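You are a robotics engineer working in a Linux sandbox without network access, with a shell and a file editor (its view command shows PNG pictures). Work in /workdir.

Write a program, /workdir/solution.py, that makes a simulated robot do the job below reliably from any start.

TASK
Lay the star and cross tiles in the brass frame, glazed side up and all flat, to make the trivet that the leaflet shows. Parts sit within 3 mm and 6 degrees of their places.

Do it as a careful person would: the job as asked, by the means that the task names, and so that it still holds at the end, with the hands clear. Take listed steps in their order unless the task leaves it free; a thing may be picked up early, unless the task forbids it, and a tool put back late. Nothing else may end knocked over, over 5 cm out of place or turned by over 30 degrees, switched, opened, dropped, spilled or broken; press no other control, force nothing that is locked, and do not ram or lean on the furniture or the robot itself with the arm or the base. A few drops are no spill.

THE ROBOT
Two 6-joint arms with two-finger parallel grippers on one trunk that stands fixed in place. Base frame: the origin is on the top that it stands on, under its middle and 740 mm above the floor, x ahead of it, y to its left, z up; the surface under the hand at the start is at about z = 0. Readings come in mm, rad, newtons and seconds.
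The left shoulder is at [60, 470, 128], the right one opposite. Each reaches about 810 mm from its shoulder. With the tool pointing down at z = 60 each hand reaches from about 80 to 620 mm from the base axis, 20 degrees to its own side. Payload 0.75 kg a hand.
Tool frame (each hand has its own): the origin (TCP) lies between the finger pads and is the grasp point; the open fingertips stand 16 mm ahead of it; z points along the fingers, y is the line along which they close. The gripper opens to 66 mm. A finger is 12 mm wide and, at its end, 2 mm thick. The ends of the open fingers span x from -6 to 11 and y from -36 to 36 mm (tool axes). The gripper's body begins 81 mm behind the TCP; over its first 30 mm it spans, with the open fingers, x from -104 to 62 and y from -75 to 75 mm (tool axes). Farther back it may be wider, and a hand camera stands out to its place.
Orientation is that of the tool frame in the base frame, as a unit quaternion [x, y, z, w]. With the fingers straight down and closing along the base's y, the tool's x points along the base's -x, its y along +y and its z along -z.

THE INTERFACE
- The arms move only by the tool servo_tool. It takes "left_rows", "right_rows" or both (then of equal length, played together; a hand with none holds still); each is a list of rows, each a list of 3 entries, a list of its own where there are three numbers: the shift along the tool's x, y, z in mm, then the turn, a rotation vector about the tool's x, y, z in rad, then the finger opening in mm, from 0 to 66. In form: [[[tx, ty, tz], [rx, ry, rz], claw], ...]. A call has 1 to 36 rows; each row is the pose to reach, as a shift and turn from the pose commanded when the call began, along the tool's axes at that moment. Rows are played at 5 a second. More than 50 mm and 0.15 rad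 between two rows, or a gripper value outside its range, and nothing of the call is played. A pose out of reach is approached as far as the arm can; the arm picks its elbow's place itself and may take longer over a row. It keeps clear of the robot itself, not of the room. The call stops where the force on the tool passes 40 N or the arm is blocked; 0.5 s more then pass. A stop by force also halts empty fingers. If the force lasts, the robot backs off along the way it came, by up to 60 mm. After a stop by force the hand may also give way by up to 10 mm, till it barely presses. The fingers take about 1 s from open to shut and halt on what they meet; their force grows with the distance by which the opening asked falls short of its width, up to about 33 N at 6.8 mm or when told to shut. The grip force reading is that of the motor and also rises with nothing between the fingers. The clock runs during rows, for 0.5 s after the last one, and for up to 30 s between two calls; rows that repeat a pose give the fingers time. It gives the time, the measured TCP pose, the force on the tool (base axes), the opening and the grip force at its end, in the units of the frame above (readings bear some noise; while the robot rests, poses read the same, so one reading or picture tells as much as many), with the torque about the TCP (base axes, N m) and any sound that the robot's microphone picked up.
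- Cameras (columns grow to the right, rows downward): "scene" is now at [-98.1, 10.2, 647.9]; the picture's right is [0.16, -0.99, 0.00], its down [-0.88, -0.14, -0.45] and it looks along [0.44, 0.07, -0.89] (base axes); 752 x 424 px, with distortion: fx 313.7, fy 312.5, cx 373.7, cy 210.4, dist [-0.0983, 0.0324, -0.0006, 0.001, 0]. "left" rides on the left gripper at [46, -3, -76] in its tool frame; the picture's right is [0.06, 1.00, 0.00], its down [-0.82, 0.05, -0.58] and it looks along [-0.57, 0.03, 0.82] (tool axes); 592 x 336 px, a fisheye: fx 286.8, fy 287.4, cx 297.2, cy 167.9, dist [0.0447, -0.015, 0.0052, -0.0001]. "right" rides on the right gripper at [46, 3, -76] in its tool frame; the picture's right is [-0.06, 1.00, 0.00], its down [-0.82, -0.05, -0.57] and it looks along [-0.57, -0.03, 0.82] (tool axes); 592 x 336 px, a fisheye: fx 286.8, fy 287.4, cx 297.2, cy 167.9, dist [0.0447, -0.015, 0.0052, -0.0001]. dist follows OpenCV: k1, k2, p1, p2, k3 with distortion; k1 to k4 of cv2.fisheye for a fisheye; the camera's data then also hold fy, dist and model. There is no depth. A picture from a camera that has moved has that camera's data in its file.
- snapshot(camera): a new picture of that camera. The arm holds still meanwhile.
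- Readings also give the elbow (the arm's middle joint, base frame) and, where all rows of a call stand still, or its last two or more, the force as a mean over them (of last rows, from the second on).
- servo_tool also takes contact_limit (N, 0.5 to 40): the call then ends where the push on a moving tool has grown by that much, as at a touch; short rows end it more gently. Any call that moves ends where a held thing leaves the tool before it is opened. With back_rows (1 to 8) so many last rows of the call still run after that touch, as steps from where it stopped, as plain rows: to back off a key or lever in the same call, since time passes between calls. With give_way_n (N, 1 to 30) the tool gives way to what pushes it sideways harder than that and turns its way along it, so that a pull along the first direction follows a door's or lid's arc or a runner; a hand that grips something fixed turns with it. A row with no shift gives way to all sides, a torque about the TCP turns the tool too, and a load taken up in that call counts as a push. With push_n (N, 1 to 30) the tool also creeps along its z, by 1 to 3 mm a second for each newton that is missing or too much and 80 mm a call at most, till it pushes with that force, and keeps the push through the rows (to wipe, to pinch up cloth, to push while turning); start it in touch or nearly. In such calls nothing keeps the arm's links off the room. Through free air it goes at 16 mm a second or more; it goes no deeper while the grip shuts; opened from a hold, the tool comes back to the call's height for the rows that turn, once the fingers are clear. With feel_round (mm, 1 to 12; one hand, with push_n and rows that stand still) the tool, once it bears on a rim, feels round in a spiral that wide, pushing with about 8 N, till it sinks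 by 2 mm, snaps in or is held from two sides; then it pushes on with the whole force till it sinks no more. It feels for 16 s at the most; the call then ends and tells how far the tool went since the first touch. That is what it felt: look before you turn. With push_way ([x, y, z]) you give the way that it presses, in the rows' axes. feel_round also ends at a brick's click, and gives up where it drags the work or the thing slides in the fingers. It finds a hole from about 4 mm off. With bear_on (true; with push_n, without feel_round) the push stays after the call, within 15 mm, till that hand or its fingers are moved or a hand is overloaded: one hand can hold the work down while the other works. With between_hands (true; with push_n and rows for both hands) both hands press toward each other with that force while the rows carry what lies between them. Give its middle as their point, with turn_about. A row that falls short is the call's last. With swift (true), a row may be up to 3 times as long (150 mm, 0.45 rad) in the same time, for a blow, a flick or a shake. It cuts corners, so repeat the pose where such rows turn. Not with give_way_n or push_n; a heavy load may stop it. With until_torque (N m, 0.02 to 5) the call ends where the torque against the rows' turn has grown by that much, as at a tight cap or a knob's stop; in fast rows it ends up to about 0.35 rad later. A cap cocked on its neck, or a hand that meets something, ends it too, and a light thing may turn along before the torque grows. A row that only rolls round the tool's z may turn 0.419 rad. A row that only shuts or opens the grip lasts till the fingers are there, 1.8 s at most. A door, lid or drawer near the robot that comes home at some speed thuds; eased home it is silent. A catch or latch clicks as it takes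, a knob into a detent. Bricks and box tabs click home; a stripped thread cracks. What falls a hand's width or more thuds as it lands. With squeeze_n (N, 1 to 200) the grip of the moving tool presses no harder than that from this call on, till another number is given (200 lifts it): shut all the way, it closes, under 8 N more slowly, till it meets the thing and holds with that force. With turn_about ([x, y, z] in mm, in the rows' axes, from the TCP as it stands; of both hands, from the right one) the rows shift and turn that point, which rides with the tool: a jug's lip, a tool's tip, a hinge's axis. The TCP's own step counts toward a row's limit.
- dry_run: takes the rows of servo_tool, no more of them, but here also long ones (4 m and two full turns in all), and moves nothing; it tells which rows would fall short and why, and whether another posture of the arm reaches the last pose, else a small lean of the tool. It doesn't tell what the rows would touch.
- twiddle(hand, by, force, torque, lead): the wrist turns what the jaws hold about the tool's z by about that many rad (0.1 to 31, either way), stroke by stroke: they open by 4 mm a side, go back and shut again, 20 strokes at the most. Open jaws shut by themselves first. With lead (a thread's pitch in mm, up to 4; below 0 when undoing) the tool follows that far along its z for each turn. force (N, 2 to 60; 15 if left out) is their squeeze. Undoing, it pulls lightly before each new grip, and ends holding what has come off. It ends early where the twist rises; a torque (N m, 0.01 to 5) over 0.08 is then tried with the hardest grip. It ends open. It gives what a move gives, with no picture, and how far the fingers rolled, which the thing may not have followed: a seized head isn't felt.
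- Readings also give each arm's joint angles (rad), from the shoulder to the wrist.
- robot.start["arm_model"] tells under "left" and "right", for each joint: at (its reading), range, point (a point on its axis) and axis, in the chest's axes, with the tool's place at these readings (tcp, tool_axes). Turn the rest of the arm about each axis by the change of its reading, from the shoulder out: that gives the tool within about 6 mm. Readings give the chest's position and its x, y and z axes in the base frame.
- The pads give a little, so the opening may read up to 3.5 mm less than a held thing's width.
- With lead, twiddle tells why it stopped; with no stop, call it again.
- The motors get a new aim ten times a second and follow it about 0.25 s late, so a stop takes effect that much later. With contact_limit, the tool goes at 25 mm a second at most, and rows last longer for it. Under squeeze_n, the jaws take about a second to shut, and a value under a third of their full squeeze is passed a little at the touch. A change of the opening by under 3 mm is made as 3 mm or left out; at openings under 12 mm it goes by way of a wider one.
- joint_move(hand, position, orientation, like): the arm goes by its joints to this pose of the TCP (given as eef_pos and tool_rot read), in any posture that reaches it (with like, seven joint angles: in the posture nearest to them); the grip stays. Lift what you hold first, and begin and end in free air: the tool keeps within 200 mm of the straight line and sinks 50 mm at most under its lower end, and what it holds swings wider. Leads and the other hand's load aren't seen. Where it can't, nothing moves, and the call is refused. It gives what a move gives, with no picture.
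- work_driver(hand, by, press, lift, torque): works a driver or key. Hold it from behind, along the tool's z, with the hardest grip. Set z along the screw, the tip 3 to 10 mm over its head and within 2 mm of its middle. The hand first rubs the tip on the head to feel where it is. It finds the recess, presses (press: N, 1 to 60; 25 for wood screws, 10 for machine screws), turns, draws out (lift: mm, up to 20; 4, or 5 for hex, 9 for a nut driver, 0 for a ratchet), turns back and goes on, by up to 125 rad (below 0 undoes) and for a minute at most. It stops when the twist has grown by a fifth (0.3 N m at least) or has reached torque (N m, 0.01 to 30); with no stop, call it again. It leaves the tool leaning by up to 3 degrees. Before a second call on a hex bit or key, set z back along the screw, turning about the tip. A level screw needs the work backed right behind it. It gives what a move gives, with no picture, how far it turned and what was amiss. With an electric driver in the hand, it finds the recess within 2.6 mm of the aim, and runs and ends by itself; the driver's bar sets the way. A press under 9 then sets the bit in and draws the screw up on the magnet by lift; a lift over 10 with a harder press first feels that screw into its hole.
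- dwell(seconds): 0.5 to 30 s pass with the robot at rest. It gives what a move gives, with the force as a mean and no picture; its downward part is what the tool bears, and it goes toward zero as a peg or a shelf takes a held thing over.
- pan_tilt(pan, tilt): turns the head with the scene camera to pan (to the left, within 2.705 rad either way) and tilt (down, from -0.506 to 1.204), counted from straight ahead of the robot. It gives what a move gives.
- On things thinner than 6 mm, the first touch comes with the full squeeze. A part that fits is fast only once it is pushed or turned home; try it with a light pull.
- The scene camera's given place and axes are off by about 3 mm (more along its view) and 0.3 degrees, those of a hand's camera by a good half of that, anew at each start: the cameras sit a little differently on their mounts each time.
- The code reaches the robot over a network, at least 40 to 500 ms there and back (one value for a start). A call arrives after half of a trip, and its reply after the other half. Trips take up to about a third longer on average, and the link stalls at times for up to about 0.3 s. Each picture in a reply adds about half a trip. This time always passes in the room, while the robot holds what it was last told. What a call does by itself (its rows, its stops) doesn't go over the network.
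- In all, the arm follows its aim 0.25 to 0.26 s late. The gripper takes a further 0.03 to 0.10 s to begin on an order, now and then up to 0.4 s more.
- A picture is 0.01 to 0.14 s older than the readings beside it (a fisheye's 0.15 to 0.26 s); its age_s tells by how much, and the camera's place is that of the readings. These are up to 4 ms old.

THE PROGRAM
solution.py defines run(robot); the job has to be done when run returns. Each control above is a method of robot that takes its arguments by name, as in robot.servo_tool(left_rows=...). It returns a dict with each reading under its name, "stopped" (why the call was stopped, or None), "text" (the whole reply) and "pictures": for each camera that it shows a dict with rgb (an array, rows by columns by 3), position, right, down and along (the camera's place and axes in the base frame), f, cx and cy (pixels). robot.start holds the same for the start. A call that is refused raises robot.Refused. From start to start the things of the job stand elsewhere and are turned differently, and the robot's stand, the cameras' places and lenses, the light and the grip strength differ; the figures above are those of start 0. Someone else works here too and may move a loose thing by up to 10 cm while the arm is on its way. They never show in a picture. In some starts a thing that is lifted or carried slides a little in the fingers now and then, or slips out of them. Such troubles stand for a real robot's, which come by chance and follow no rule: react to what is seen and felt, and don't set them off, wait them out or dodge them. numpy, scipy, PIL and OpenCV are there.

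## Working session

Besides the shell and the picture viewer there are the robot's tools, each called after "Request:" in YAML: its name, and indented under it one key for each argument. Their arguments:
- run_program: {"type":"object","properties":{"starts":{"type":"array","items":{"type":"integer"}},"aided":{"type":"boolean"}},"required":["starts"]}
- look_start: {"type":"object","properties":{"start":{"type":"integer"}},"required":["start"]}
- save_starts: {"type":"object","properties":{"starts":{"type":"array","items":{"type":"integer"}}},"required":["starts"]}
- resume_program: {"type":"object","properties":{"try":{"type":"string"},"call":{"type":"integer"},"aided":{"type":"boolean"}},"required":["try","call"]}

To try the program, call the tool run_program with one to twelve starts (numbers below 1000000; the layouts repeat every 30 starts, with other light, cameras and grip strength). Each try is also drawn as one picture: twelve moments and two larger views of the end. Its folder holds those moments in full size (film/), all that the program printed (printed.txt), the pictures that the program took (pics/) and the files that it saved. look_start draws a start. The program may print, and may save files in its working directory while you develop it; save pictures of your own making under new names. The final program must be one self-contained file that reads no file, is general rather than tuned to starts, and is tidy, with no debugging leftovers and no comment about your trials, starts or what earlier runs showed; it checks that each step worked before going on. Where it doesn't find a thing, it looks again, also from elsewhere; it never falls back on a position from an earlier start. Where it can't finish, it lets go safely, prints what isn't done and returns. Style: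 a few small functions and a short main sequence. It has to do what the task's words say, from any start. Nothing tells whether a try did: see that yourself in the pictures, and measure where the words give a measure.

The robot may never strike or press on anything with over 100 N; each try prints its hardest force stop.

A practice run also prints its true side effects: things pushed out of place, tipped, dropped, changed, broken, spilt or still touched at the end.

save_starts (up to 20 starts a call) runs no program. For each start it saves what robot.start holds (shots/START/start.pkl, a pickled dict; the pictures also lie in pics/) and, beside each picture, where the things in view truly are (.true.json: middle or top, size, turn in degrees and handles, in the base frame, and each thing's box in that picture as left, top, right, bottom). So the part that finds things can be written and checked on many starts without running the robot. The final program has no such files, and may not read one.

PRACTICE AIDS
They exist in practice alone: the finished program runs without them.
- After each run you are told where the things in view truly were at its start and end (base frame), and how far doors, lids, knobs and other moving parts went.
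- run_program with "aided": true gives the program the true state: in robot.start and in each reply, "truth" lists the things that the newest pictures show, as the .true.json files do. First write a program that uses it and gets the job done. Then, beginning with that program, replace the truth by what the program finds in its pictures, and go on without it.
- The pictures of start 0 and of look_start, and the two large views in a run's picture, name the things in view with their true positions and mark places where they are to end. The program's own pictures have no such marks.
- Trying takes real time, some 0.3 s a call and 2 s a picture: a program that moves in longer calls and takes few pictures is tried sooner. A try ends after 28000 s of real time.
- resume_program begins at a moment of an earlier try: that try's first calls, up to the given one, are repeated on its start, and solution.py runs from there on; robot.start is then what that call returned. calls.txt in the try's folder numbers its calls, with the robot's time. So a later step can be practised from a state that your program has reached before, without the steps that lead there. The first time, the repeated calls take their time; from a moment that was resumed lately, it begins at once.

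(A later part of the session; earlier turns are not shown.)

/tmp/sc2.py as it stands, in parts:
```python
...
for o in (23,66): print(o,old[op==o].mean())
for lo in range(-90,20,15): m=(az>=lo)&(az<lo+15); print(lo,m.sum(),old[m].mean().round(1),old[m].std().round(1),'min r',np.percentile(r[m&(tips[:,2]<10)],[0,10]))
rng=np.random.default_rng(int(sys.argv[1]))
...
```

```bash
cd /workdir && cat src/d_find.py src/d_table.py src/e_arm.py
```

```text
# ---------------------------------------------------------------- knowing a tile from near by

def resting_turns(kind):
    """The ways in which a tile can lie: glaze up, propped on something, on an edge, glaze down."""
    step = 15 if kind is CORNER else 9
    lying = np.arange(0, 360 / kind.folds, step)
    around = np.arange(0, 360, step)
    ways = [[turn(Z, yaw) @ face for yaw in lying] for face in (np.eye(4), turn(X, 180))]
    if kind.folds == 1:
        ways += [[turn(Z, yaw) @ turn(axis, lean) for yaw in around] for axis in (X, Y) for lean in (-26, 26)]
    backs = {CORNER: (0, 90, 225), EDGE: (0, 135, 225), CROSS: (45,)}.get(kind, (22.5,))
    return ways + [[turn(Z, yaw) @ turn(X, 82) @ turn(Z, back) for yaw in around] for back in backs]


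class Patch:
    """What a view shows round a point, square to the line of sight at a pixel a mm, as edges of eight directions."""

    def __init__(self, view, point, reach):
        self.point, self.reach, self.half = point, reach, reach + 42
        self.sight = point - view.place[:3, 3]
        right = unit(np.cross(view.place[:3, 1], self.sight))
        self.axes = np.array([right, np.cross(unit(self.sight), right), unit(self.sight)])
        ticks = np.arange(-self.half, self.half + 0.1, 0.5)
        pixels = view.project(point + np.dstack(np.meshgrid(ticks, ticks)) @ self.axes[:2])
        picture, seen = cv2.pyrDown(view.colours(pixels)), view.sees(pixels[::2, ::2])
        across, down = (cv2.Sobel(picture, -1, *order) / 8 for order in ((1, 0), (0, 1)))
        slopes = [np.linalg.norm(np.cos(a) * across + np.sin(a) * down, axis=2) for a in np.arange(8) * np.pi / 8]
        edges = [np.where(seen, np.tanh(np.maximum(slopes[k] - 2 * slopes[k - 4], 0) / 8), 0.3) for k in range(8)]
        edges = [cv2.GaussianBlur(cv2.dilate(edge.astype(np.float32), np.ones((3, 3))), (0, 0), 1) for edge in edges]
        self.windows = np.lib.stride_tricks.sliding_window_view(np.array(edges) - 0.4, (2 * reach + 1,) * 2, (1, 2))

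    def match(self, kind, turned):
        """The best score and pose for a tile that is turned so."""
        edges = kind.coarse[(kind.coarse["faces"] @ (self.axes[2] @ turned[:3, :3])).min(1) < -0.2]
        into = (self.axes @ turned[:3, :3]).T
        points, along = (edges["point"] - kind.middle) @ into, edges["along"] @ into
        spots = np.round(points[:, :2] / (1 + points[:, 2:] / np.linalg.norm(self.sight))).astype(int) + 42
        way = np.round(np.arctan2(along[:, 0], -along[:, 1]) * 8 / np.pi).astype(int) % 8
        weights = np.linalg.norm(along[:, :2], axis=1).astype(np.float32)
        scores = np.tensordot(weights, self.windows[way, spots[:, 1], spots[:, 0]], 1)
        row, column = np.unravel_index(scores.argmax(), scores.shape)
        middle = self.point + np.array([column - self.reach, row - self.reach]) @ self.axes[:2]
        return scores.max() / np.sqrt(weights.sum()), pose(middle) @ turned @ pose(-kind.middle)


def guesses(view, point, kinds, reach):
    """Rough poses for each way of lying, the likeliest first."""
    patch, found = Patch(view, point, reach), []
    for kind in kinds:
        for way in resting_turns(kind):
            matches = sorted((patch.match(kind, turned) for turned in way), key=lambda match: -match[0])
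            other = next((match for match in matches if angle(inv(match[1]) @ matches[0][1]) > 40), None)
            found += [(score, Piece(kind, T)) for score, T in filter(None, (matches[0], other))]
    return [piece for _, piece in sorted(found, key=lambda guess: -guess[0])]


def carry_over(view, piece):
    """A tile's pose in another view, whose place is only known to some millimetres."""
    matched = Patch(view, piece.middle(), 14).match(piece.kind, pose(rotation=piece.pose[:3, :3]))[1]
    return max((fit(view, piece.kind, T, slack=(4, 4, 4, 0.08, 0.08, 0.08)) for T in (piece.pose, matched)),
               key=lambda T: merit(view, piece.kind, T))


def candidates(view, point, kinds=TILES, reach=24, known=()):
    """The few tiles near a point that fit a view best, other than those that are known."""
    pieces = [Piece(piece.kind, fit(view, piece.kind, piece.pose, (7, 5, 4, 3, 2, 2), slack=(8, 8, 5, 0.2, 0.2, 0.2)))
              for piece in guesses(view, point, kinds, reach)[:30]]
    pieces = [piece for piece in pieces if not any(
        other.kind is piece.kind and np.linalg.norm(other.middle() - piece.middle()) < 14 for other in known)]
    return sorted(pieces, key=lambda piece: -merit(view, piece.kind, piece.pose))[:4]


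def recognise(views, pieces):
    """The candidate that fits all views best, as it lies in the last one, and the evidence for it."""
    fits = [(piece.kind, [carry_over(view, piece) for view in views]) for piece in pieces]
    kind, poses = max(fits, key=lambda found: sum(merit(view, found[0], T) for view, T in zip(views, found[1])))
    return Piece(kind, poses[-1]), np.mean([evidence(view, kind, T) for view, T in zip(views, poses)])


# ---------------------------------------------------------------- the table from the head

CELL = 2.0                      # mm of the table for each pixel of its map
GRID = np.dstack(np.meshgrid(np.arange(-20, 780, CELL), np.arange(-620, 620, CELL), indexing="ij"))
FEET = (0, 0, 70), (60, 470, 120), (60, -470, 120)      # what the robot stands on or hides: x, y, radius


def disc(radius):
    return cv2.getStructuringElement(cv2.MORPH_ELLIPSE, (2 * round(radius / CELL) + 1,) * 2)


def largest(mask):
    count, labels, stats, _ = cv2.connectedComponentsWithStats(mask.astype(np.uint8))
    if count < 2:
        raise Setback("the table and the leaflet aren't to be seen")
    return (labels == 1 + stats[1:, cv2.CC_STAT_AREA].argmax()).astype(np.uint8)


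def hull(mask):
    return cv2.fillConvexPoly(np.zeros_like(mask), cv2.convexHull(cv2.findNonZero(mask)), 1)


def plan_view(view, height):
    pixels = view.project(np.dstack([GRID, np.full(GRID.shape[:2], height)]))
    return view.colours(pixels), view.sees(pixels)


def find_frame(view):
    """The pose of the square ring of brass."""
    rgb, seen = plan_view(view, 18)
    brass = np.clip((rgb[..., :2].min(2) - rgb[..., 2]) / (rgb[..., 1] + 20), 0, 0.5) * seen
    ticks, best = np.arange(-130, 131, CELL), (-np.inf, None)
    for yaw in range(-45, 45, 2):
        out = np.abs(np.dstack(np.meshgrid(ticks, ticks, indexing="ij")) @ turn(Z, yaw)[:2, :2]).max(2)
        ring, beside = np.abs(out - 73) < 5, np.abs(np.abs(out - 73) - 14) < 3
        scores = cv2.filter2D(brass, -1, ring / ring.sum() - beside / beside.sum())
        if scores.max() > best[0]:
            best = scores.max(), shift(*GRID.reshape(-1, 2)[scores.argmax()], FLOOR) @ turn(Z, yaw)
    return best[1] if best[0] > 0.1 else None


def find_leaflet(pale):
    """The middle of the easel's near edge, with x pointing away from the robot."""
    points = GRID[pale > 0]
    columns = np.flatnonzero(pale.any(0))
    edge = GRID[pale.argmax(0)[columns], columns]
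    edge = edge[edge[:, 0] < np.percentile(edge[:, 0], 25) + 50]
    slope, offset = siegelslopes(edge[:, 0], edge[:, 1])
    foot = shift(x=offset) @ turn(Z, -np.degrees(np.arctan(slope)))
    points = apply(inv(foot), np.c_[points, np.zeros(len(points))])
    return foot @ shift(y=points[points[:, 0] < 60, 1].mean())


def oddness(rgb):
    """How little each place looks like anything that goes on in a line from it, as cloths and rims do."""
    rgb = cv2.GaussianBlur(np.sqrt(rgb + 10), (0, 0), 1)
    size, least = rgb.shape[1::-1], np.full(rgb.shape[:2], np.inf, np.float32)
    for way in np.radians(np.arange(0, 360, 3)):
        total = np.zeros_like(least)
        for far in np.arange(16, 100, 12) / CELL:
            moved = cv2.warpAffine(rgb, np.array([[1, 0, far * np.cos(way)], [0, 1, far * np.sin(way)]]), size,
                                   borderMode=cv2.BORDER_REPLICATE)
            total += np.minimum(cv2.transform(cv2.absdiff(moved, rgb), np.ones((1, 3))), 6)
        least = np.minimum(least, total / 7)
    return least


class Table:
    """What the head sees: the frame, the leaflet, the spots that may be tiles, and the bare cloth."""

    def __init__(self, view):
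        rgb, seen = plan_view(view, 0)
        smooth = cv2.GaussianBlur(rgb, (0, 0), 1.5) + 10
        green = largest(seen & (smooth[..., 1] > 1.14 * smooth[..., 0]))
        ratio = smooth / np.median(smooth[green > 0], 0)
        warmth = ratio[..., 0] / ratio[..., 1]
        cloth = cv2.erode(hull(largest(seen & (np.abs(warmth - 1) < 0.12))), disc(12))
        pale = cloth & (warmth > 1.15) & (ratio[..., 2] > 0.8 * ratio[..., 0] - 0.25) & (ratio[..., 2] > 0.9)
        pale = hull(largest(cv2.morphologyEx(pale, cv2.MORPH_OPEN, disc(4))))
        self.leaflet, self.frame = find_leaflet(pale), find_frame(view)
        room = cloth & (1 - cv2.dilate(pale, disc(6)))
        feet = np.min([np.linalg.norm(GRID - (x, y), axis=2) - radius for x, y, radius in FEET], 0)
        odd = oddness(plan_view(view, 13)[0]) * (room & (feet > 0))
        self.odd = np.clip(odd - 1.2, 0, 1.5)
        bare = room & (feet > 55) & (np.abs(warmth - 1) < 0.15) & (odd < 1.5)
        self.bare = cv2.distanceTransform(bare, cv2.DIST_L2, 5) * CELL

    @staticmethod
    def cells(points):
        return np.clip(np.round((points[..., :2] - GRID[0, 0]) / CELL), 0, np.array(GRID.shape[:2]) - 1).astype(int)

    def room_at(self, points):
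        """How far the bare cloth reaches round these points."""
        return self.bare[tuple(self.cells(points).T)]

    def region(self, outline, margin):
        inside = cv2.fillPoly(np.zeros(self.odd.shape, np.uint8), [self.cells(outline)[:, ::-1].astype(np.int32)], 1)
        return cv2.dilate(inside, disc(margin)) > 0

    def explain(self, piece):
        """Takes a known tile off the map of odd places, where it may show a little off."""
        self.odd[self.region(piece.slices()[0], 10)] = 0
        self.odd[self.region(piece.slices()[0], 20)] *= 0.5

    def next_spot(self, blanks):
        """The oddest spot, where each look in vain counts against those round it."""
        blobs = cv2.GaussianBlur(self.odd, (0, 0), 9 / CELL) + cv2.GaussianBlur(self.odd, (0, 0), 18 / CELL)
        for blank in blanks:
            blobs *= 1 - 0.65 * np.exp(-(np.linalg.norm(GRID - blank[:2], axis=2) / 32) ** 4)
        return np.r_[GRID.reshape(-1, 2)[blobs.argmax()], 13]


# ---------------------------------------------------------------- the arms

DOWN = pose(rotation=np.diag([-1.0, 1.0, -1.0]))
OPEN = 66.0
UPPER, FORE, HAND = np.array([60.0, 0, 300]), 300.0, 199.75
RANGES = np.array([(-2.95, 2.95), (-1.7, 1.18), (0.42, 3.03), (-2.95, 2.95), (0.2, 2.16), (-3.0, 3.0)]).T
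SPARE = np.array([0.1, 0.06, 0.27, 0.1, 0.12, 0.12])       # of the ranges, kept for corrections


def tip(tool):
    return apply(tool, TIP)


class Arm:
    """One arm with the camera on its hand. Poses are those of its readings."""

    def __init__(self, robot, name):
        self.robot, self.name, self.opening = robot, name, OPEN
        self.shoulder = np.array([60, 470 if name == "left" else -470, 127.9])
        self.home = shift(300, self.shoulder[1], 290) @ DOWN
        self.read(robot.start)
        self.aim, self.way, self.sure = self.tool, np.ones(6), False
        self.frame = None                       # the frame's pose as this arm last saw it
        self.held = None                        # the tile in the fingers, in the tool frame
        view = View(robot.start["pictures"][name])
        view.place = inv(self.tool) @ view.place
        fingers = fit(view, Fingers(self.gap), np.eye(4), (16, 12, 8, 5, 3, 2, 2),
                      slack=(2, 2, 2, 0.002, 0.002, 0.002))
        self.mount = inv(fingers) @ view.place

    def read(self, reply):
        self.tool = pose(reply[self.name + "_eef_pos"], Rotation.from_quat(reply[self.name + "_tool_rot"]).as_matrix())
        self.gap, self.joints = reply[self.name + "_finger_gap"], list(reply[self.name + "_joint angles"])
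        self.lift = reply[self.name + "_ft_force"][2]

    def look(self):
        view = View(self.robot.snapshot(camera=self.name)["pictures"][self.name], self.tool @ self.mount)
        return covered(view, [apply(self.tool, hull) for hull in Fingers(self.gap).hulls])

    def elbow(self, angles):
        return pose(self.shoulder) @ turn(Z, np.degrees(angles[0])) @ turn(Y, np.degrees(angles[1])) @ pose(UPPER)

    def forward(self, angles):
        elbow, roll, pitch, spin = np.degrees(angles[2:])
        return (self.elbow(angles) @ turn(Y, elbow) @ shift(z=FORE)
                @ turn(Z, roll) @ turn(Y, pitch) @ turn(Z, spin) @ shift(z=HAND))

    def angles(self, T):
        wrist = apply(T, -HAND * Z) - self.shoulder
        upper, span = np.linalg.norm(UPPER), np.linalg.norm(wrist)
        crank = np.arctan2(UPPER[0], UPPER[2])
        raised = np.arccos(np.clip((upper ** 2 + span ** 2 - FORE ** 2) / (2 * upper * span), -1, 1))
        bent = np.arccos(np.clip((span ** 2 - upper ** 2 - FORE ** 2) / (2 * upper * FORE), -1, 1))
        waist, shoulder = np.arctan2(wrist[1], wrist[0]), np.arccos(wrist[2] / span) - raised - crank
        M = inv(turn(Z, np.degrees(waist)) @ turn(Y, np.degrees(shoulder + bent + crank))) @ T
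        return np.array([waist, shoulder, bent + crank, np.arctan2(M[1, 2], M[0, 2]),
                         np.arccos(np.clip(M[2, 2], -1, 1)), np.arctan2(M[2, 1], -M[2, 0])])

    def reaches(self, T, spare=0):
        angles = self.angles(T)
        return bool(np.all((RANGES[0] + spare < angles) & (angles < RANGES[1] - spare)))

    def lead(self, T, way):
        """How far the joints' aims must be ahead to make up for weight and friction, as each falls or rises."""
        out = np.linalg.norm((apply(T, -HAND * Z) - self.shoulder)[:2])
        return np.where(way < 0, (-2, -0.07 * out, -17, -3, -4, -2), (1.5, -0.011 * out, -1, 3, 4, 2)) / 1000

    def line(self, start, end, count):
        """Poses on the straight way between two, with a soft start and stop."""
        first, last = self.angles(start), self.angles(end)
        shares = (1 - np.cos(np.linspace(0, np.pi, count + 1))) / 2
        return [pose(start[:3, 3] + share * (end[:3, 3] - start[:3, 3]), self.forward(first + share * (last - first))[:3, :3])
                for share in shares]

    def play(self, aims):
        for first in range(0, len(aims), 36):
            steps = [untwist(inv(self.aim) @ aim) for aim in aims[first:first + 36]]
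            rows = [[step[:3].tolist(), step[3:].tolist(), float(self.opening)] for step in steps]
            reply = self.robot.servo_tool(**{self.name + "_rows": rows})
            self.read(reply)
            self.aim = aims[first + len(rows) - 1]
            trouble = reply["stopped"] or next((key for key in reply if "out of reach" in key), None)
            if trouble:
                self.lose_aim(trouble)

    def lose_aim(self, trouble):
        self.aim, self.sure = self.tool, False
        raise Setback(f"the {self.name} arm didn't get there: {trouble}")

    def glide(self, T):
        """Goes straight to T. Over a short way, a joint that keeps its direction keeps the lead that it has."""
        start, far = self.angles(self.tool), distance(self.tool, T)
        change, present = self.angles(T) - start, self.angles(self.aim) - start
        way = np.where(np.abs(change) > 0.0015, np.sign(change), self.way)
        extra = np.where((way == self.way) & (far < 30), present - self.lead(self.tool, way), 0)
        count = int(max(3 + 1.1 * np.sqrt(far), 13 * np.abs(change[3:]).max(), angle(inv(self.tool) @ T) / 4.6))
        aims = [self.forward(np.clip(self.angles(at) + self.lead(at, way) + extra, *RANGES))
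                for at in self.line(self.tool, T, count)]
        self.way = way
        self.play(evened([self.aim] + aims + aims[-1:]))
        if self.sure and (distance(self.tool, T) > 22 or angle(inv(self.tool) @ T) > 6):
            self.lose_aim("it came to rest far off")

    def push(self, by):
        """Moves the aim on slowly, whatever holds the hand back."""
        count = 2 + int(np.linalg.norm(by) / 3)
        self.play([pose(by * min(1, (k + 1) / count)) @ self.aim for k in range(count + 1)])

    def touch_down(self):
        """Sinks in small steps till what the hand holds bears on something."""
        free = self.lift
        for _ in range(6):
            self.push(-3 * Z)
            if self.lift > free + 6:
                return

    def grip(self, opening):
        rows = 2 + int(abs(opening - self.gap) / 12)
        self.opening = opening
        self.play([self.aim] * rows)

    def regain_aim(self):
        """After a stop the robot's aim isn't known; a move by the joints sets it, where there is room for one."""
        here, quaternion = self.tool, Rotation.from_matrix(self.tool[:3, :3]).as_quat().tolist()
        if not self.sure:
            with contextlib.suppress(self.robot.Refused):
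                self.read(self.robot.joint_move(hand=self.name, position=here[:3, 3].tolist(), orientation=quaternion,
                                                like=self.joints))
                self.aim, self.sure = here, True


def evened(poses):
    """The poses after the first, with more between those that are too far apart for one row."""
    rows = []
    for start, end in zip(poses, poses[1:]):
        step = untwist(inv(start) @ end)
        count = 1 + int(max(np.linalg.norm(step[:3]) / 45, np.linalg.norm(step[3:]) / 0.14))
        rows += [start @ twist(step * (k + 1) / count) for k in range(count)]
    return rows
```

```bash
cd /workdir && cat src/f_plan.py
```

```text
# ---------------------------------------------------------------- grips and places

CRUISE = 75                     # the fingertips' height on the way
DETOUR = 30                     # the cost of setting a tile down and taking it anew
DEPTH = 5.0                     # how far they reach under the glazed face
HOLDS = {                       # where on a tile they close: x, y, the hand's heading, width, how awkward
    CORNER: [(8.3, -4.83, 0, 8.7, 0), (-4.83, 8.3, 90, 8.7, 0), (9.2, -4.83, 180, 8.7, 5), (-4.83, 9.2, 270, 8.7, 5)],
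    EDGE: [(0, 8.3, 90, 18.3, 0), (0, 9.2, 270, 18.3, 3), (18, -4.83, 0, 8.7, 4), (-18, -4.83, 180, 8.7, 4)],
    BLUE_STAR: [(0, 0, 22.5 + 45 * k, 54, 0) for k in range(8)],
    WHITE_STAR: [(0, 0, 22.5 + 45 * k, 54, 0) for k in range(8)],
    CROSS: [(0, 0, 45 + 90 * k, 39, 0) for k in range(4)]}
BODY = np.array([(x, y, z, 0) for x in (-104, -50, 0, 62) for y in (-75, -25, 25, 75) for z in (-81, -111)]
                + [(0, 0, z, 50) for z in (-160, -200)])       # the gripper and wrist as balls: place, radius
WARDS = np.array([(4, 40, -50, 146), (4, -40, -50, 146), (40, 0, -180, 160), (0, 0, 0, 143)])   # kept from the arm's foot

Grip = collections.namedtuple("Grip", "arm piece tool width opening cost")     # tool: in the tile's frame


def hand_at(point, yaw, lean=0):
    """The tool's pose with the fingertips at a point, leaning about the line along which they close."""
    return pose(point) @ turn(Z, yaw) @ turn(Y, lean) @ DOWN @ pose(-TIP)


def backed(tool, by):
    return tool @ shift(z=-by)


def cruising(tool):
    return above(tool, max(0, CRUISE - tip(tool)[2]))


def pattern(frame, leaflet):
    """The thirteen places in the frame, in the leaflet's order, with the blue stars on the diagonal that it shows."""
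    upright = 90 * round((heading(leaflet) - heading(frame)) / 90)
    turns = [turn(Z, upright + 90 * k) for k in range(4)]
    wall = LEG - PITCH
    places = ([(CORNER, T @ shift(wall, wall)) for T in turns] + [(EDGE, T @ shift(0, wall)) for T in turns]
              + [(kind, T @ shift(PITCH / 2, -PITCH / 2)) for kind, pair in
                 ((BLUE_STAR, turns[::2]), (WHITE_STAR, turns[1::2])) for T in pair] + [(CROSS, np.eye(4))])
    return [Piece(kind, T @ shift(z=THICK / 2)) for kind, T in places]


def alike(place):
    """The poses in which a tile fills this place."""
    return [place.pose @ turn(Z, 360 * k / place.kind.folds) for k in range(place.kind.folds)]


def flat_grips(piece, leans, rolls=(0,), face=np.eye(4), depth=DEPTH):
    """Grips across a tile, from the glazed side or, with face turned over, from the other."""
    for (x, y, yaw, width, cost), lean, roll in itertools.product(HOLDS[piece.kind], leans, rolls):
        hand = turn(X, roll) @ hand_at((0, 0, 0), 0, lean) @ shift(z=depth / 2 + abs(roll) / 12)
        if roll == 0 or width < 10:
            yield (shift(x, y) @ turn(Z, yaw) @ face @ shift(z=(THICK - depth) / 2) @ hand, width,
                   cost + (lean / (12 if piece.kind.folds == 1 else 6)) ** 2 + abs(roll) / 2)


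def upright_grips(piece):
    """Grips by both faces for a tile that stands on an edge."""
    up = unit(piece.pose[2, :3] * (1, 1, 0))
    foot = (piece.kind.corners @ up).min()
    spots = [(-4.83, -4.83, 0), (10, -4.83, 0), (-4.83, 10, 0)] if piece.kind is CORNER else [(0, 9, 0), (0, -2, 0)]
    for spot, side, lean in itertools.product(np.array(spots), (-1, 1), (0, -15, 15)):
        height = spot @ up - foot
        if height > 15:
            level = pose(spot, np.c_[np.cross(side * Z, up), side * Z, up])
            yield level @ hand_at(-Z * min(5, height - 13), 0, lean), THICK, (lean / 12) ** 2 - height / 10


def grips_for(piece, rough):
    """The grips for a tile as it lies; rough ones will do for moving it, but not for laying it."""
    lying = tilt(piece.pose)
    if lying < 50 and rough:
        return flat_grips(piece, range(-48, 49, 8), (0, -12, 12, -24, 24) if lying > 15 else (0,))
    if lying < 50:
        return flat_grips(piece, range(-24, 25, 8))
    if lying < 130:
        return upright_grips(piece)
    return flat_grips(piece, (-42, -33, 33, 42), face=turn(X, 180), depth=9)


def in_hand(grip):
    return Piece(grip.piece.kind, inv(grip.tool))


def stance(held):
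    """The cost and the hand's pose over level ground that leave a held tile steadiest and nearest to glaze up."""
    ways = []
    for lean in range(-48, 49, 3):
        tool = hand_at((0, 0, 0), 0, lean)
        tool = above(tool, -apply(tool @ held.pose, held.kind.corners)[:, 2].min())
        T = tool @ held.pose
        fits = apply(tool, BODY[BODY[:, 3] == 0, :3])[:, 2].min() > 13 and tip(tool)[2] > 2
        ways.append((tilt(T) / 3 + T[2, 3] + abs(lean) / 20 + (0 if fits else 100), tool))
    return min(ways, key=first)


def first(way):
    return way[0]


class Scene:
    """Where things are, and where a hand can be among them."""

    def __init__(self):
        self.table = self.frame = None
        self.loose = []                         # tiles that wait, in the base frame
        self.laid = {}                          # for each filled place its tile, in the frame's own
        self.failures = []                      # poses of a hand after which something went wrong

    def frame_for(self, arm):
        return self.frame if arm.frame is None else arm.frame

    def in_frame(self, frame):
        return [Piece(piece.kind, frame @ piece.pose) for piece in self.laid.values()]

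    def neighbours(self, place):
        return [other for other in self.laid if other is not place and distance(other.pose, place.pose) < 68]

    def strays(self):
        """The loose tiles that lie in or on the frame."""
        return [piece for piece in self.loose
                if np.abs(apply(inv(self.frame), piece.slices()[0])[:, :2]).max(1).min() < 68]

    def offset(self, place):
        """How a laid tile lies in its place."""
        return min((inv(T) @ self.laid[place].pose for T in alike(place)), key=angle)

    def aim_for(self, place):
        """The shift from a place to where its tile goes in best: toward the walls, or between its neighbours."""
        if place.kind.folds == 1:
            return pose(place.pose[:3, :3] @ ((-1, -1, 0) if place.kind is CORNER else (0, -0.3, 0)))
        offsets = [self.laid[other].pose[:3, 3] - other.pose[:3, 3] for other in self.neighbours(place)] + [0 * Z]
        return pose((np.max(offsets, 0) + np.min(offsets, 0)) * (0.3, 0.3, 0))

    def room(self, arm, tool):
        """How far the gripper's body and the forearm stay from the leaflet, the robot's feet and the work."""
        elbow, wrist = arm.elbow(arm.angles(tool))[:3, 3], apply(tool, -HAND * Z)
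        points = np.vstack([apply(tool, BODY[:, :3]), np.linspace(elbow, wrist, 6), apply(tool, finger_points(OPEN)[::6])])
        radii = np.r_[BODY[:, 3], np.full(6, 40), np.zeros(10)]
        u, v, z = apply(inv(self.table.leaflet), points).T
        leaflet = np.max([0.49 * z - 0.87 * u - 5, np.abs(v) - 215, u - 190, z - 265], 0)
        pole = np.linalg.norm(points[:, :2], axis=1) - 45
        body, wards = points[:len(BODY)], apply(tool, WARDS[:, :3])
        foot = np.hypot(np.linalg.norm((wards - arm.shoulder)[:, :2], axis=1), np.maximum(0, wards[:, 2] - 45))
        work = body[:, 2] - np.where(self.table.room_at(body) > 20, 0, 22)
        return min((np.minimum(leaflet, pole) - radii).min(), (foot - WARDS[:, 3]).min() + 12, (work - BODY[:, 3]).min())

    def strain(self, arm, *tools):
        """How awkward these poses are for an arm; infinite where one is out of reach or in something's way."""
        if not all(arm.reaches(tool, SPARE) for tool in tools):
            return np.inf
        room, angles = min(self.room(arm, tool) for tool in tools), arm.angles(tools[0])
        if room < 12:
            return np.inf
        failed = sum(np.exp(-(angle(inv(tool) @ failure) / 20) ** 2) for tool in tools for failure in self.failures
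                     if distance(tool, failure) < 30)
        return (4 * max(0, 1.4 - angles[2], angles[2] - 2.3) + 0.15 * abs(angles[5]) + (max(0, 40 - room) / 12) ** 2
                + 6 * failed)

    def finger_room(self, points, frame, but=None):
        """How far points stay from the frame and the tiles."""
        inside = apply(inv(frame), points)
        out = np.abs(inside[:, :2]).max(1)
        rim = np.maximum(np.abs(out - 73.5) - 6, inside[:, 2] - RIM)
        near = [piece for piece in self.loose + self.in_frame(frame)
                if piece is not but and np.linalg.norm(piece.middle() - points[0]) < 110]
        return min([rim.min()] + [piece.clearance(points).min() for piece in near])

    def grips(self, arms, piece, rough=True):
        """Every way in which one of the arms can take a tile."""
        for (tool, width, cost), arm in itertools.product(grips_for(piece, rough), arms):
            at = piece.pose @ tool
            cost += self.strain(arm, at, cruising(backed(at, 25))) + ((180 - tilt(at)) / 20) ** 2
            for spare, penalty in ((14, 0), (8, 3)) if cost < np.inf else ():
                points = apply(at, finger_points(min(OPEN, width + spare)))
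                room = min(self.finger_room(points, self.frame_for(arm), piece), piece.clearance(points).min() + 1)
                if room > 0.5:
                    yield Grip(arm, piece, tool, width, min(OPEN, width + spare), cost + penalty + 2 * max(0, 3 - room))
                    break

    def placing(self, grip, place):
        """The cost of the easiest way to bring a tile in this grip to a place, and its pose there."""
        frame = self.frame_for(grip.arm)
        ways = [(self.strain(grip.arm, frame @ T @ grip.tool, cruising(frame @ T @ grip.tool)), T) for T in alike(place)]
        return min(ways, key=first)

    def viewpoint(self, arms, point, height, around=0, slant=0):
        """The arm and pose from which a point is easiest to look at, turned round it and slanting toward the camera."""
        ways = []
        for arm, swing, lean in itertools.product(arms, (0, -50, 50, -100, 100, 160), (0, 12, 24, 36, 48)):
            x, y, _ = point - arm.shoulder
            tool = (pose(point) @ turn(Z, np.degrees(np.arctan2(y, x))) @ turn(Y, -lean) @ turn(Z, wrap(around + swing))
                    @ hand_at((0, 0, 0), 0, -slant) @ shift(6, 0, -height))
            ways.append((self.strain(arm, tool) + lean / 6 + abs(swing) / 25 + distance(arm.tool, tool) / 400, arm, tool))
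        cost, arm, tool = min(ways, key=first)
        return (arm, tool) if cost < np.inf else (None, None)

    def route(self, arm, goal):
        """The stops on a way to a pose that keeps clear of the leaflet and the robot's feet."""
        back = pose(-100 * self.table.leaflet[:3, 0] + 30 * Z)

        def merit(stops):
            poses = [at for start, end in zip([arm.tool] + stops, stops) for at in arm.line(start, end, 10)]
            if not all(arm.reaches(at) for at in poses):
                return -np.inf
            return min(20, *(self.room(arm, at) for at in poses)) - 3 * len(stops)

        return max(([goal], [back @ arm.tool, goal], [back @ goal, goal], [back @ arm.tool, back @ goal, goal],
                    [arm.home, goal]), key=merit)

    def choose(self, arms, places):
        """The place to fill next, its tile and the grip, if there is a direct one, so that filling them all is easiest."""
        pieces, ways = [piece for piece in self.loose if piece.kind is places[0].kind], {}
        for piece in pieces:
            grips = list(self.grips(arms, piece, rough=False))
            for place in places:
                cost, grip = min([(DETOUR, None)] + [(grip.cost + self.placing(grip, place)[0], grip) for grip in grips],
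                                 key=first)
                ways[piece, place] = cost, place, piece, grip
        plans = [[ways[pair] for pair in zip(order, places)] for order in itertools.permutations(pieces, len(places))]
        return min(min(plans, key=lambda plan: sum(map(first, plan))), key=first)[1:]

    def placers(self, arms, piece, place):
        """The few best grips for laying a tile in a place, wherever it is taken from."""
        grips = [Grip(arm, piece, tool, width, OPEN, cost) for tool, width, cost in grips_for(piece, False) for arm in arms]
        return sorted((grip._replace(cost=grip.cost + self.placing(grip, place)[0]) for grip in grips),
                      key=lambda grip: grip.cost)[:4]

    def free_spot(self, arm, held, near, table, placers=()):
        """The cost and the hand's pose for setting a tile down on bare cloth, where one of the placers can take it."""
        cost, standing = stance(held)
        need = 58 if tilt(standing @ held.pose) > 50 else 36 if held.kind is CORNER else 50
        spots = GRID[::12, ::12].reshape(-1, 2)
        ways = [(np.inf, None)]
        for spot in spots[table.room_at(spots) > need]:
            for yaw in range(0, 360, 30):
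                tool = shift(*spot) @ turn(Z, yaw) @ standing
                effort = cost + self.strain(arm, tool, cruising(tool)) + np.linalg.norm(spot - near[:2]) / 150
                if placers and effort < np.inf:
                    effort += min(grip.cost + self.strain(grip.arm, tool @ held.pose @ grip.tool) for grip in placers)
                ways.append((effort, tool))
        return min(ways, key=first)
```

```bash
cd /workdir && cat src/g_job.py
```

```text
# ---------------------------------------------------------------- getting about and looking

SIDES = (0, 0), (110, 15), (-110, 15)           # how far round a thing each further look goes, and how it slants


class Target:
    """A goal for a hand that comes down on it, kept in sight of the hand's camera.

    The hand leans a little, unknown to its readings, so the goal seems to drift as it nears; that is allowed for."""

    def __init__(self, arm, sight, up):
        self.arm, self.sight, self.up = arm, sight, up
        self.goal, self.clear = sight(13)
        self.here, self.seen = tip(arm.tool), tip(self.goal)
        self.sunk, self.drift = 4.0, np.zeros(3)

    def renew(self, span):
        goal, self.clear = self.sight(span)
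        here, seen = tip(self.arm.tool), tip(goal)
        sunk, drift = (self.here - here) @ self.up, np.cross(self.up, np.cross(seen - self.seen, self.up))
        if sunk > 5 and np.linalg.norm(drift) < 1 + 0.14 * sunk:
            self.sunk, self.drift = self.sunk + sunk, self.drift + drift
        self.here, self.seen = here, seen
        self.goal = pose(self.drift / self.sunk * ((here - seen) @ self.up)) @ goal

    def miss(self):
        """How far the hand is beside the goal (mm, with its turn counted in), and how far above it."""
        off = tip(self.arm.tool) - tip(self.goal)
        return max(np.linalg.norm(np.cross(off, self.up)), angle(inv(self.goal) @ self.arm.tool) / 2), off @ self.up


class Eyes(Scene):
    """Brings the cameras where they are needed, and keeps the scene up to date."""

    def __init__(self, robot):
        super().__init__()
        self.robot, self.arms = robot, [Arm(robot, "left"), Arm(robot, "right")]
        self.places, self.bound_for = [], None
        self.hints, self.blanks = [], []        # spots where a tile should be, and those that had none
        self.unchecked = []                     # filled places that want a look

    def move(self, arm, tool):
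        if tip(arm.tool)[2] < CRUISE - 15:
            arm.glide(cruising(backed(arm.tool, 15)))
        arm.regain_aim()
        for stop in self.route(arm, tool) if self.table else [tool]:
            arm.glide(stop)
            arm.regain_aim()

    def park(self, arms):
        for arm in arms:
            if distance(arm.tool, arm.home) > 30:
                self.move(arm, arm.home)

    def travel(self, arm, tool):
        """Brings a hand to a pose over the work, with the other one out of the way."""
        self.bound_for = tool
        self.park(other for other in self.arms if other is not arm)
        self.move(arm, tool)

    def overview(self, pan=0.0):
        self.robot.pan_tilt(pan=pan, tilt=1.0)
        return Table(View(self.robot.snapshot(camera="scene")["pictures"]["scene"]))

    def survey(self):
        """Looks at the table from the head, and forgets the tiles that aren't where they were."""
        self.park(self.arms)
        table = next((table for table in map(self.overview, (0.0, 0.2, -0.2)) if table.frame is not None), None)
        if table is None:
            raise Setback("the frame isn't to be seen")
        frame = table.frame
        if self.frame is None:
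            self.places = pattern(frame, table.leaflet)
        else:
            frame = frame @ turn(Z, 90 * round((heading(self.frame) - heading(frame)) / 90))
            if distance(frame, self.frame) > 5 or angle(inv(frame) @ self.frame) > 3:
                for arm in self.arms:
                    arm.frame = None
        self.table, self.frame = table, frame
        self.loose = [piece for piece in self.loose if table.odd[table.region(piece.slices()[0], 6)].mean() > 0.15]
        table.odd[table.region(apply(frame, np.c_[square(80), np.zeros(4)]), 8)] = 0.2
        for piece in self.loose:
            table.explain(piece)

    def identify(self, spot, first_side):
        """The tile at a spot that isn't known yet, seen from more sides unless it clearly lies glaze up."""
        views, pieces, arms, piece, sure = [], [], self.arms, None, 0
        for around, slant in SIDES:
            arm, tool = self.viewpoint(arms, spot, 70, first_side + around, slant)
            if arm is not None:
                self.travel(arm, tool)
                views, arms = views + [arm.look()], [arm]
                pieces += candidates(views[-1], spot, known=self.loose + self.in_frame(self.frame_for(arm)))
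                piece, sure = recognise(views, pieces) if pieces else (None, 0)
                if sure > 0.6 and (tilt(piece.pose) < 40 or len(views) > 1):
                    break
        return arms[0], piece if sure > 0.39 else None

    def missing(self):
        wanted = collections.Counter(place.kind for place in self.places if place not in self.laid)
        return wanted - collections.Counter(piece.kind for piece in self.loose)

    def search(self):
        """Looks from near by at the likeliest spot for a tile that is missing."""
        spot = self.hints.pop() if self.hints else self.table.next_spot(self.blanks)
        arm, piece = self.identify(spot, 55 * sum(np.linalg.norm(spot - blank) < 25 for blank in self.blanks))
        if piece is None:
            self.blanks.append(spot)
            return self.survey()
        self.loose.append(piece)
        self.table.explain(piece)
        if piece in self.strays() and tilt(piece.pose) < 40:
            self.adopt(arm, piece)

    def adopt(self, arm, piece):
        """Counts a tile that the hand's camera has found in the frame as laid, if it is about where it belongs."""
        self.see_frame(arm, arm.look(), 13)
        T = inv(arm.frame) @ piece.pose
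        for place in self.places:
            if place.kind is piece.kind and place not in self.laid and distance(place.pose, T) < 12:
                self.loose.remove(piece)
                self.laid[place] = Piece(piece.kind, T)
                self.see_laid(arm, arm.look(), place)

    def see_frame(self, arm, view, span, doubtful=()):
        """Measures the frame, also by the tiles in it that aren't in doubt."""
        frame = self.frame_for(arm)
        hiding = self.strays() + ([Piece(arm.held.kind, arm.tool @ arm.held.pose)] if arm.held else [])
        view = covered(view, [cut for piece in hiding for cut in piece.slices()])
        shape = trivet(view, frame, self.laid.values(), [self.laid[place] for place in self.laid if place not in doubtful])
        arm.frame, sure = relocate(view, shape, frame, 24 if arm.frame is None else span)
        if sure < 0.4:
            arm.frame = None
            raise Setback("the frame isn't where it was")

    def see_piece(self, arm, piece, span):
        T, sure = relocate(arm.look(), piece.kind, piece.pose, span)
        if sure < 0.37:
            self.loose.remove(piece)
            self.hints.append(piece.middle())
            raise Setback(f"the {piece.kind.name} tile isn't where it was")
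        piece.pose = T

    def see_held(self, arm, view):
        """Measures the tile in the fingers, and tells whether it is there."""
        held = arm.held
        T, sure = relocate(view, held.kind, arm.tool @ held.pose, 3, (2, 2, 2, 0.05, 0.05, 0.05))
        for piece in candidates(view, apply(arm.tool, held.middle()), [held.kind], 16) if sure < 0.5 else ():
            other, surer = relocate(view, held.kind, min(alike(piece), key=lambda at: angle(inv(at) @ T)), 0)
            if surer > sure:
                T, sure = other, surer
        if sure > 0.33:
            held.pose = inv(arm.tool) @ T
        return sure > 0.33

    def see_laid(self, arm, view, place):
        """Measures a laid tile in the frame, and tells whether it is there."""
        piece = self.laid[place]
        T, sure = relocate(view, piece.kind.face, arm.frame @ piece.pose, 5)
        T = inv(arm.frame) @ T
        there = sure > 0.5 and T[2, 3] > THICK / 2 - 4
        if tilt(T) < 4 and T[2, 3] < THICK / 2 + 2.5:
            eye = apply(inv(arm.frame), view.place[:3, 3])
            way = T[:3, 3] + THICK / 2 * Z - eye
            T = pose(eye + way * (THICK - eye[2]) / way[2] - THICK / 2 * Z) @ turn(Z, heading(T))
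        if there:
            piece.pose = T
        return there

    def inspect(self, arm, span):
        """Measures the unchecked tiles that the hand's camera sees well."""
        view = arm.look()
        self.see_frame(arm, view, span, self.unchecked)
        for place in list(self.unchecked):
            face, T = place.kind.face, arm.frame @ place.pose
            clear = len(Outline(view, face, T).edges) > 0.6 * len(face.edges) and distance(view.place, T) < 190
            if clear and self.see_laid(arm, view, place):
                self.unchecked.remove(place)

    def look_at_frame(self, arms, point, height, *side):
        arm, tool = self.viewpoint(arms, apply(self.frame, point), height, *side)
        if arm is not None:
            self.travel(arm, tool)
            self.inspect(arm, 13)

    def check(self, place):
        """Looks for a laid tile from several sides, and counts it as missing if it isn't there."""
        for side in SIDES:
            self.look_at_frame(self.arms, self.laid[place].middle(), 60, *side)
            if place not in self.unchecked:
                return
        self.unchecked.remove(place)
        self.hints.append(apply(self.frame, self.laid.pop(place).middle()))


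# ---------------------------------------------------------------- handling tiles

class Job(Eyes):
    def __init__(self, robot):
        super().__init__(robot)
        self.nudges, self.upset = collections.Counter(), True

    def lower(self, arm, sight, leeway, up=Z):
        """Comes straight down on a goal from a height that is clear, and again from above while the hand is off.

        sight(span) looks, and gives the goal and that height."""
        target = Target(arm, sight, up)
        for attempt in range(7):
            for extra in (14, 0):
                arm.glide(pose((target.clear + extra) * up) @ target.goal)
                target.renew(5)
            beside, over = target.miss()
            if beside < leeway + attempt / 6:
                arm.glide(pose(-over * up) @ arm.tool)
                target.renew(3)
                beside, over = target.miss()
                if beside < leeway + 0.4 + attempt / 6 and abs(over) < 1.3 + attempt / 6:
                    return
        raise Setback("the hand doesn't come to rest where it should")

    def take(self, grip):
        arm, piece = grip.arm, grip.piece

        def sight(span):
            self.see_piece(arm, piece, span)
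            goal = piece.pose @ grip.tool
            top = apply(piece.pose, piece.kind.corners)[:, 2].max()
            return goal, top + 6 - tip(goal)[2]

        self.travel(arm, cruising(backed(piece.pose @ grip.tool, 25)))
        arm.grip(grip.opening)
        closing = (piece.pose @ grip.tool)[:3, 1]
        self.lower(arm, sight, 2, unit(Z - closing[2] * closing) if abs(closing[2]) > 0.1 else Z)
        self.loose.remove(piece)
        self.hints.append(piece.middle())
        arm.grip(0)
        if not -4 < arm.gap - grip.width < 2.5:
            arm.grip(grip.opening)
            raise Setback(f"the fingers didn't close on the {piece.kind.name} tile as they should")
        arm.held, self.hints = Piece(piece.kind, inv(arm.tool) @ piece.pose), []
        arm.glide(cruising(arm.tool))
        if not self.see_held(arm, arm.look()):
            raise Setback(f"the {piece.kind.name} tile didn't come up well")

    def release_height(self, arm, seated, opening):
        """How far over its seat a tile is when the fingers are as low as they can go with room to open."""
        points = np.vstack([finger_points(gap) for gap in np.linspace(arm.gap, opening, 3)])
        return next((height for height in np.arange(0.5, 12, 0.5)
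                     if self.finger_room(apply(above(seated, height), points), arm.frame) > 1), None)

    def lay(self, grip, place):
        arm, seat = grip.arm, self.aim_for(place) @ self.placing(grip, place)[1]

        def sight(span):
            view = arm.look()
            if not self.see_held(arm, view):
                raise Setback(f"the {place.kind.name} tile has slipped")
            self.see_frame(arm, view, span)
            seated = arm.frame @ seat @ inv(arm.held.pose)
            height = self.release_height(arm, seated, grip.opening)
            if height is None or not arm.reaches(seated):
                raise Setback(f"there is no room to lay the {place.kind.name} tile")
            return seated @ pose(height * arm.held.pose[:3, 2]), max(11, THICK + 3 - height)

        self.travel(arm, cruising(arm.frame @ seat @ inv(arm.held.pose)))
        self.unchecked = list(self.laid) if place is self.places[-1] else self.neighbours(place)
        self.lower(arm, sight, 1.1)
        arm.held, self.laid[place], self.nudges[place] = None, Piece(place.kind, seat), 0
        self.unchecked.append(place)
        arm.grip(grip.opening)
        arm.glide(above(arm.tool, 35))
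        arm.grip(OPEN)
        self.inspect(arm, 5)

    def set_down(self, arm, tool):
        """Rests the held tile on the table, lets go, and pushes it over if it stands between the fingers."""
        self.travel(arm, cruising(above(tool, 50)))
        self.see_held(arm, arm.look())
        tool = above(tool, -apply(tool @ arm.held.pose, arm.held.kind.corners)[:, 2].min())
        arm.glide(above(tool, 8))
        arm.touch_down()
        piece, upright = Piece(arm.held.kind, arm.tool @ arm.held.pose), abs(arm.held.pose[1, 2]) > 0.7
        arm.held = None
        self.hints.append(piece.middle() * (1, 1, 0) + 10 * Z)
        arm.grip(OPEN if upright else min(OPEN, arm.gap + 16))
        if upright:
            self.topple(arm, piece)
        arm.glide(backed(arm.tool, 25))
        arm.grip(OPEN)

    def topple(self, arm, piece):
        """Pushes a standing tile over onto its back, with a finger that rises as the glazed face does."""
        inner = np.c_[inset(piece.kind.outline, 4), np.full(len(piece.kind.outline), THICK / 2)]
        inner = np.linspace(inner, np.roll(inner, -1, 0), 12).reshape(-1, 3)
        for ahead in (14, 3):
            T, sure = relocate(arm.look(), piece.kind, piece.pose, 5)
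            piece.pose = T if sure > 0.37 else piece.pose
            front, heights = unit(piece.pose[:3, 2] * (1, 1, 0)), apply(piece.pose, piece.kind.corners)[:, 2]
            best = np.r_[piece.middle()[:2], heights.min() + max(15, 0.52 * np.ptp(heights))]
            spot = min(apply(piece.pose, inner), key=lambda point: np.linalg.norm((point - best) * (1, 1, 10)))
            start = pose(spot + (ahead - OPEN / 2) * front - tip(arm.tool)) @ arm.tool
            arm.glide(start)
        for on in (16, 30):
            arm.glide(pose(6 * Z - on * front) @ start)
        self.hints[-1] -= 15 * front

    def rehandle(self, piece, place=None):
        """Takes a tile to bare cloth, to get it glaze up or into reach; where it is hemmed in, a neighbour instead."""
        self.survey()
        if piece not in self.loose:
            return
        placers = self.placers(self.arms, piece, place) if place else ()
        near = [other for other in self.loose if distance(other.pose, piece.pose) < 100]
        for other in sorted(near, key=lambda other: distance(other.pose, piece.pose)):
            grips = sorted(self.grips(self.arms, other), key=lambda grip: grip.cost + stance(in_hand(grip))[0])[:3]
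            cost, tool, grip = min([(np.inf, None, None)] + [
                (*self.free_spot(grip.arm, in_hand(grip), other.middle(), self.table, placers if other is piece else ()), grip)
                for grip in grips], key=first)
            if cost < np.inf:
                self.take(grip)
                return self.set_down(grip.arm, tool)
        self.loose.remove(piece)
        self.hints.append(piece.middle())
        raise Setback(f"there is no way to take the {piece.kind.name} tile")

    def nudge(self, place):
        """Slides a laid tile home with the shut fingertips resting on its face."""
        piece = self.laid[place]
        spot = np.array([-4.8, -4.8, THICK / 2] if piece.kind is CORNER else [0, 0, THICK / 2])
        arm, tool = self.viewpoint(self.arms, apply(self.frame @ piece.pose, spot), 60)
        if arm is None:
            raise Setback("the frame is out of reach")

        def sight(span):
            view = arm.look()
            self.see_frame(arm, view, span, [place])
            self.see_laid(arm, view, place)
            return pose(apply(arm.frame @ piece.pose, spot) + 2 * Z - tip(tool)) @ tool, 11

        self.travel(arm, tool)
        arm.grip(0)
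        self.unchecked = self.neighbours(place) + [place]
        self.lower(arm, sight, 2)
        arm.push(-4 * Z)
        for _ in range(8):
            sight(3)
            way = (place.pose[:3, 3] - piece.pose[:3, 3]) * (1, 1, 0)
            if np.linalg.norm(way) < 1.2 and tilt(piece.pose) < 1:
                break
            arm.push(1.2 * arm.frame[:3, :3] @ unit(way))
        arm.push(12 * Z)
        arm.glide(above(arm.tool, 35))
        arm.grip(OPEN)
        self.inspect(arm, 5)

    def astray(self):
        """The filled places whose tiles don't lie flat and well within the tolerance."""
        return [place for place in self.laid
                if np.linalg.norm(self.offset(place)[:3, 3]) > 2.4 or angle(self.offset(place)) > 3.9]

    def mend(self, place):
        """Slides a tile home; one that lies far off or won't go is counted as loose, if the fingers can get at it."""
        self.nudges[place] += 1
        off, laid = self.offset(place), self.laid.pop(place)
        piece = Piece(place.kind, self.frame @ laid.pose)
        hopeless = self.nudges[place] > 2 or np.linalg.norm(off[:2, 3]) > 8 or abs(heading(off)) > 12
        if hopeless and any(self.grips(self.arms, piece)):
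            self.loose.append(piece)
        else:
            self.laid[place] = laid
            self.nudge(place)

    def lay_next(self):
        empty = [place for place in self.places if place not in self.laid]
        place, piece, grip = self.choose(self.arms, [place for place in empty if place.kind is empty[0].kind])
        if grip is None:
            self.rehandle(piece, place)
        elif grip.arm.frame is None:
            self.look_at_frame([grip.arm], 0 * Z, 110)
        else:
            self.take(grip)
            self.lay(grip, place)

    def free_hands(self):
        """Sets down what a hand still holds, or notes where it was lost."""
        for arm in self.arms:
            if arm.held:
                arm.grip(0)
                if arm.gap < 4:
                    self.hints.append(tip(arm.tool) * (1, 1, 0) + 13 * Z)
                    arm.held, self.unchecked = None, list(self.laid)
                else:
                    self.move(arm, cruising(arm.tool))
                    tool = self.free_spot(arm, arm.held, tip(arm.tool), self.overview())[1]
                    if tool is None:
                        raise Setback("there is no room to set a tile down")
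                    self.set_down(arm, tool)
            self.move(arm, cruising(arm.tool))
            arm.grip(OPEN)

    def step(self):
        """Does what is most pressing, and tells whether there was anything."""
        askew = [piece for piece in self.loose if tilt(piece.pose) > 50]
        if self.upset:
            self.free_hands()
            self.survey()
            self.upset = False
        elif self.missing():
            self.search()
        elif self.strays():
            self.unchecked = list(self.laid)
            self.rehandle(self.strays()[0])
        elif self.unchecked:
            self.check(self.unchecked[0])
        elif self.astray():
            self.mend(self.astray()[0])
        elif len(self.laid) == len(self.places):
            return False
        elif askew:
            self.rehandle(askew[0])
        else:
            self.lay_next()
        return True

    def note_setback(self):
        self.failures += [] if self.bound_for is None else [self.bound_for]
        self.bound_for, self.upset = None, True
        for arm in self.arms:
            arm.frame = None

    def undone(self):
        left = [f"one {place.kind.name} tile isn't laid" for place in self.places if place not in self.laid]
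        left += [f"one {place.kind.name} tile doesn't sit well" for place in self.astray()]
        left += [f"one {place.kind.name} tile isn't checked" for place in self.unchecked]
        return left if self.places else ["the frame wasn't found"]


def run(robot):
    job = Job(robot)
    for _ in range(140):
        try:
            if not job.step():
                break
        except (Setback, robot.Refused) as setback:
            print("Taking a new look:", setback)
            job.note_setback()
    try:
        job.free_hands()
        job.park(job.arms)
    except (Setback, robot.Refused) as setback:
        print("The hands may not be clear:", setback)
    print("Not done: " + "; ".join(job.undone()) if job.undone() else "The trivet is laid.")
```

```bash
cd /workdir && export OMP_NUM_THREADS=1 OPENBLAS_NUM_THREADS=1 && sed -i 's/range(-90,20,15)/range(-90,15,15)/' /tmp/sc2.py && timeout 550 python3 /tmp/sc2.py 1 2>&1 | tail -30
```

```text
old 1.5410793805643903 13.183086177024869 [-29.68 -12.97   1.02  17.49  41.97]
23 1.7974860529819976
66 1.014930464114075
-90 115 -0.6 13.4 min r [129.  154.8]
-75 174 -2.7 12.2 min r [113.  135.3]
-60 204 1.3 14.3 min r [126. 147.]
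-45 192 3.1 12.1 min r [125. 155.]
-30 206 4.2 13.5 min r [118.  157.1]
-15 197 2.8 13.1 min r [122. 148.]
0 203 1.2 12.2 min r [125. 154.]
0 4 0.18 [0.14 0.14 0.17 0.23 0.32] [  7.   0. 159.  -0. 171.  -0.   0.]
    [([-11, 0, -29, 0], 249), ([3, -48, -123, 0], 557), ([4, 63, -121, 0], 479), ([-43, 3, -168, -1], 6)]
0 6 0.12 [0.1  0.1  0.11 0.18 0.47] [  3.  -0. 152.  -0. 123.   0.   0.]
    [([2, -1, -13, 0], 264), ([33, 6, -105, 0], 126), ([-118, -41, -134, -1], 5), ([-9, 77, -59, 0], 439), ([-11, -75, -61, 0], 447), ([-49, 18, -122, 0], 10)]
0 9 0.71 [0.52 0.52 0.52 1.09 1.25] [ 10.  -6. 174.  34. 202.   0.  -0.]
    [([2, -2, -11, -1], 859), ([-7, 39, -187, -1], 274), ([-2, 1, -106, -1], 135), ([-46, -65, -187, -1], 22), ([-6, -78, -174, -1], 1)]
1 4 0.00 [0. 0. 0. 0. 0.] [ -1. -33. 201. 158. 170.  -0. -22.]
    [([-7, 6, -60, 0], 1291)]
1 6 3.85 [-13.72  -6.75   0.15   5.95  11.04] [-14.   3.  44.  26.  39.  -0.   3.]
    [([2, 36, -8, 103], 244), ([-2, 41, -77, 125], 341), ([3, -37, -1, 100], 171), ([91, -1, -80, 63], 103), ([-112, 1, -126, 106], 37), ([-2, -36, -78, 129], 395)]
1 9 3.75 [-13.12  -6.41   0.13   6.    11.39] [-22.   1.  51.  25.  39.  -0.   4.]
    [([19, 50, -5, 86], 159), ([-2, -36, -78, 129], 408), ([-109, 2, -125, 107], 42), ([3, -36, 3, 99], 169), ([86, 1, -80, 68], 113), ([-15, 44, -10, 91], 115), ([-2, 45, -80, 122], 285)]
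```

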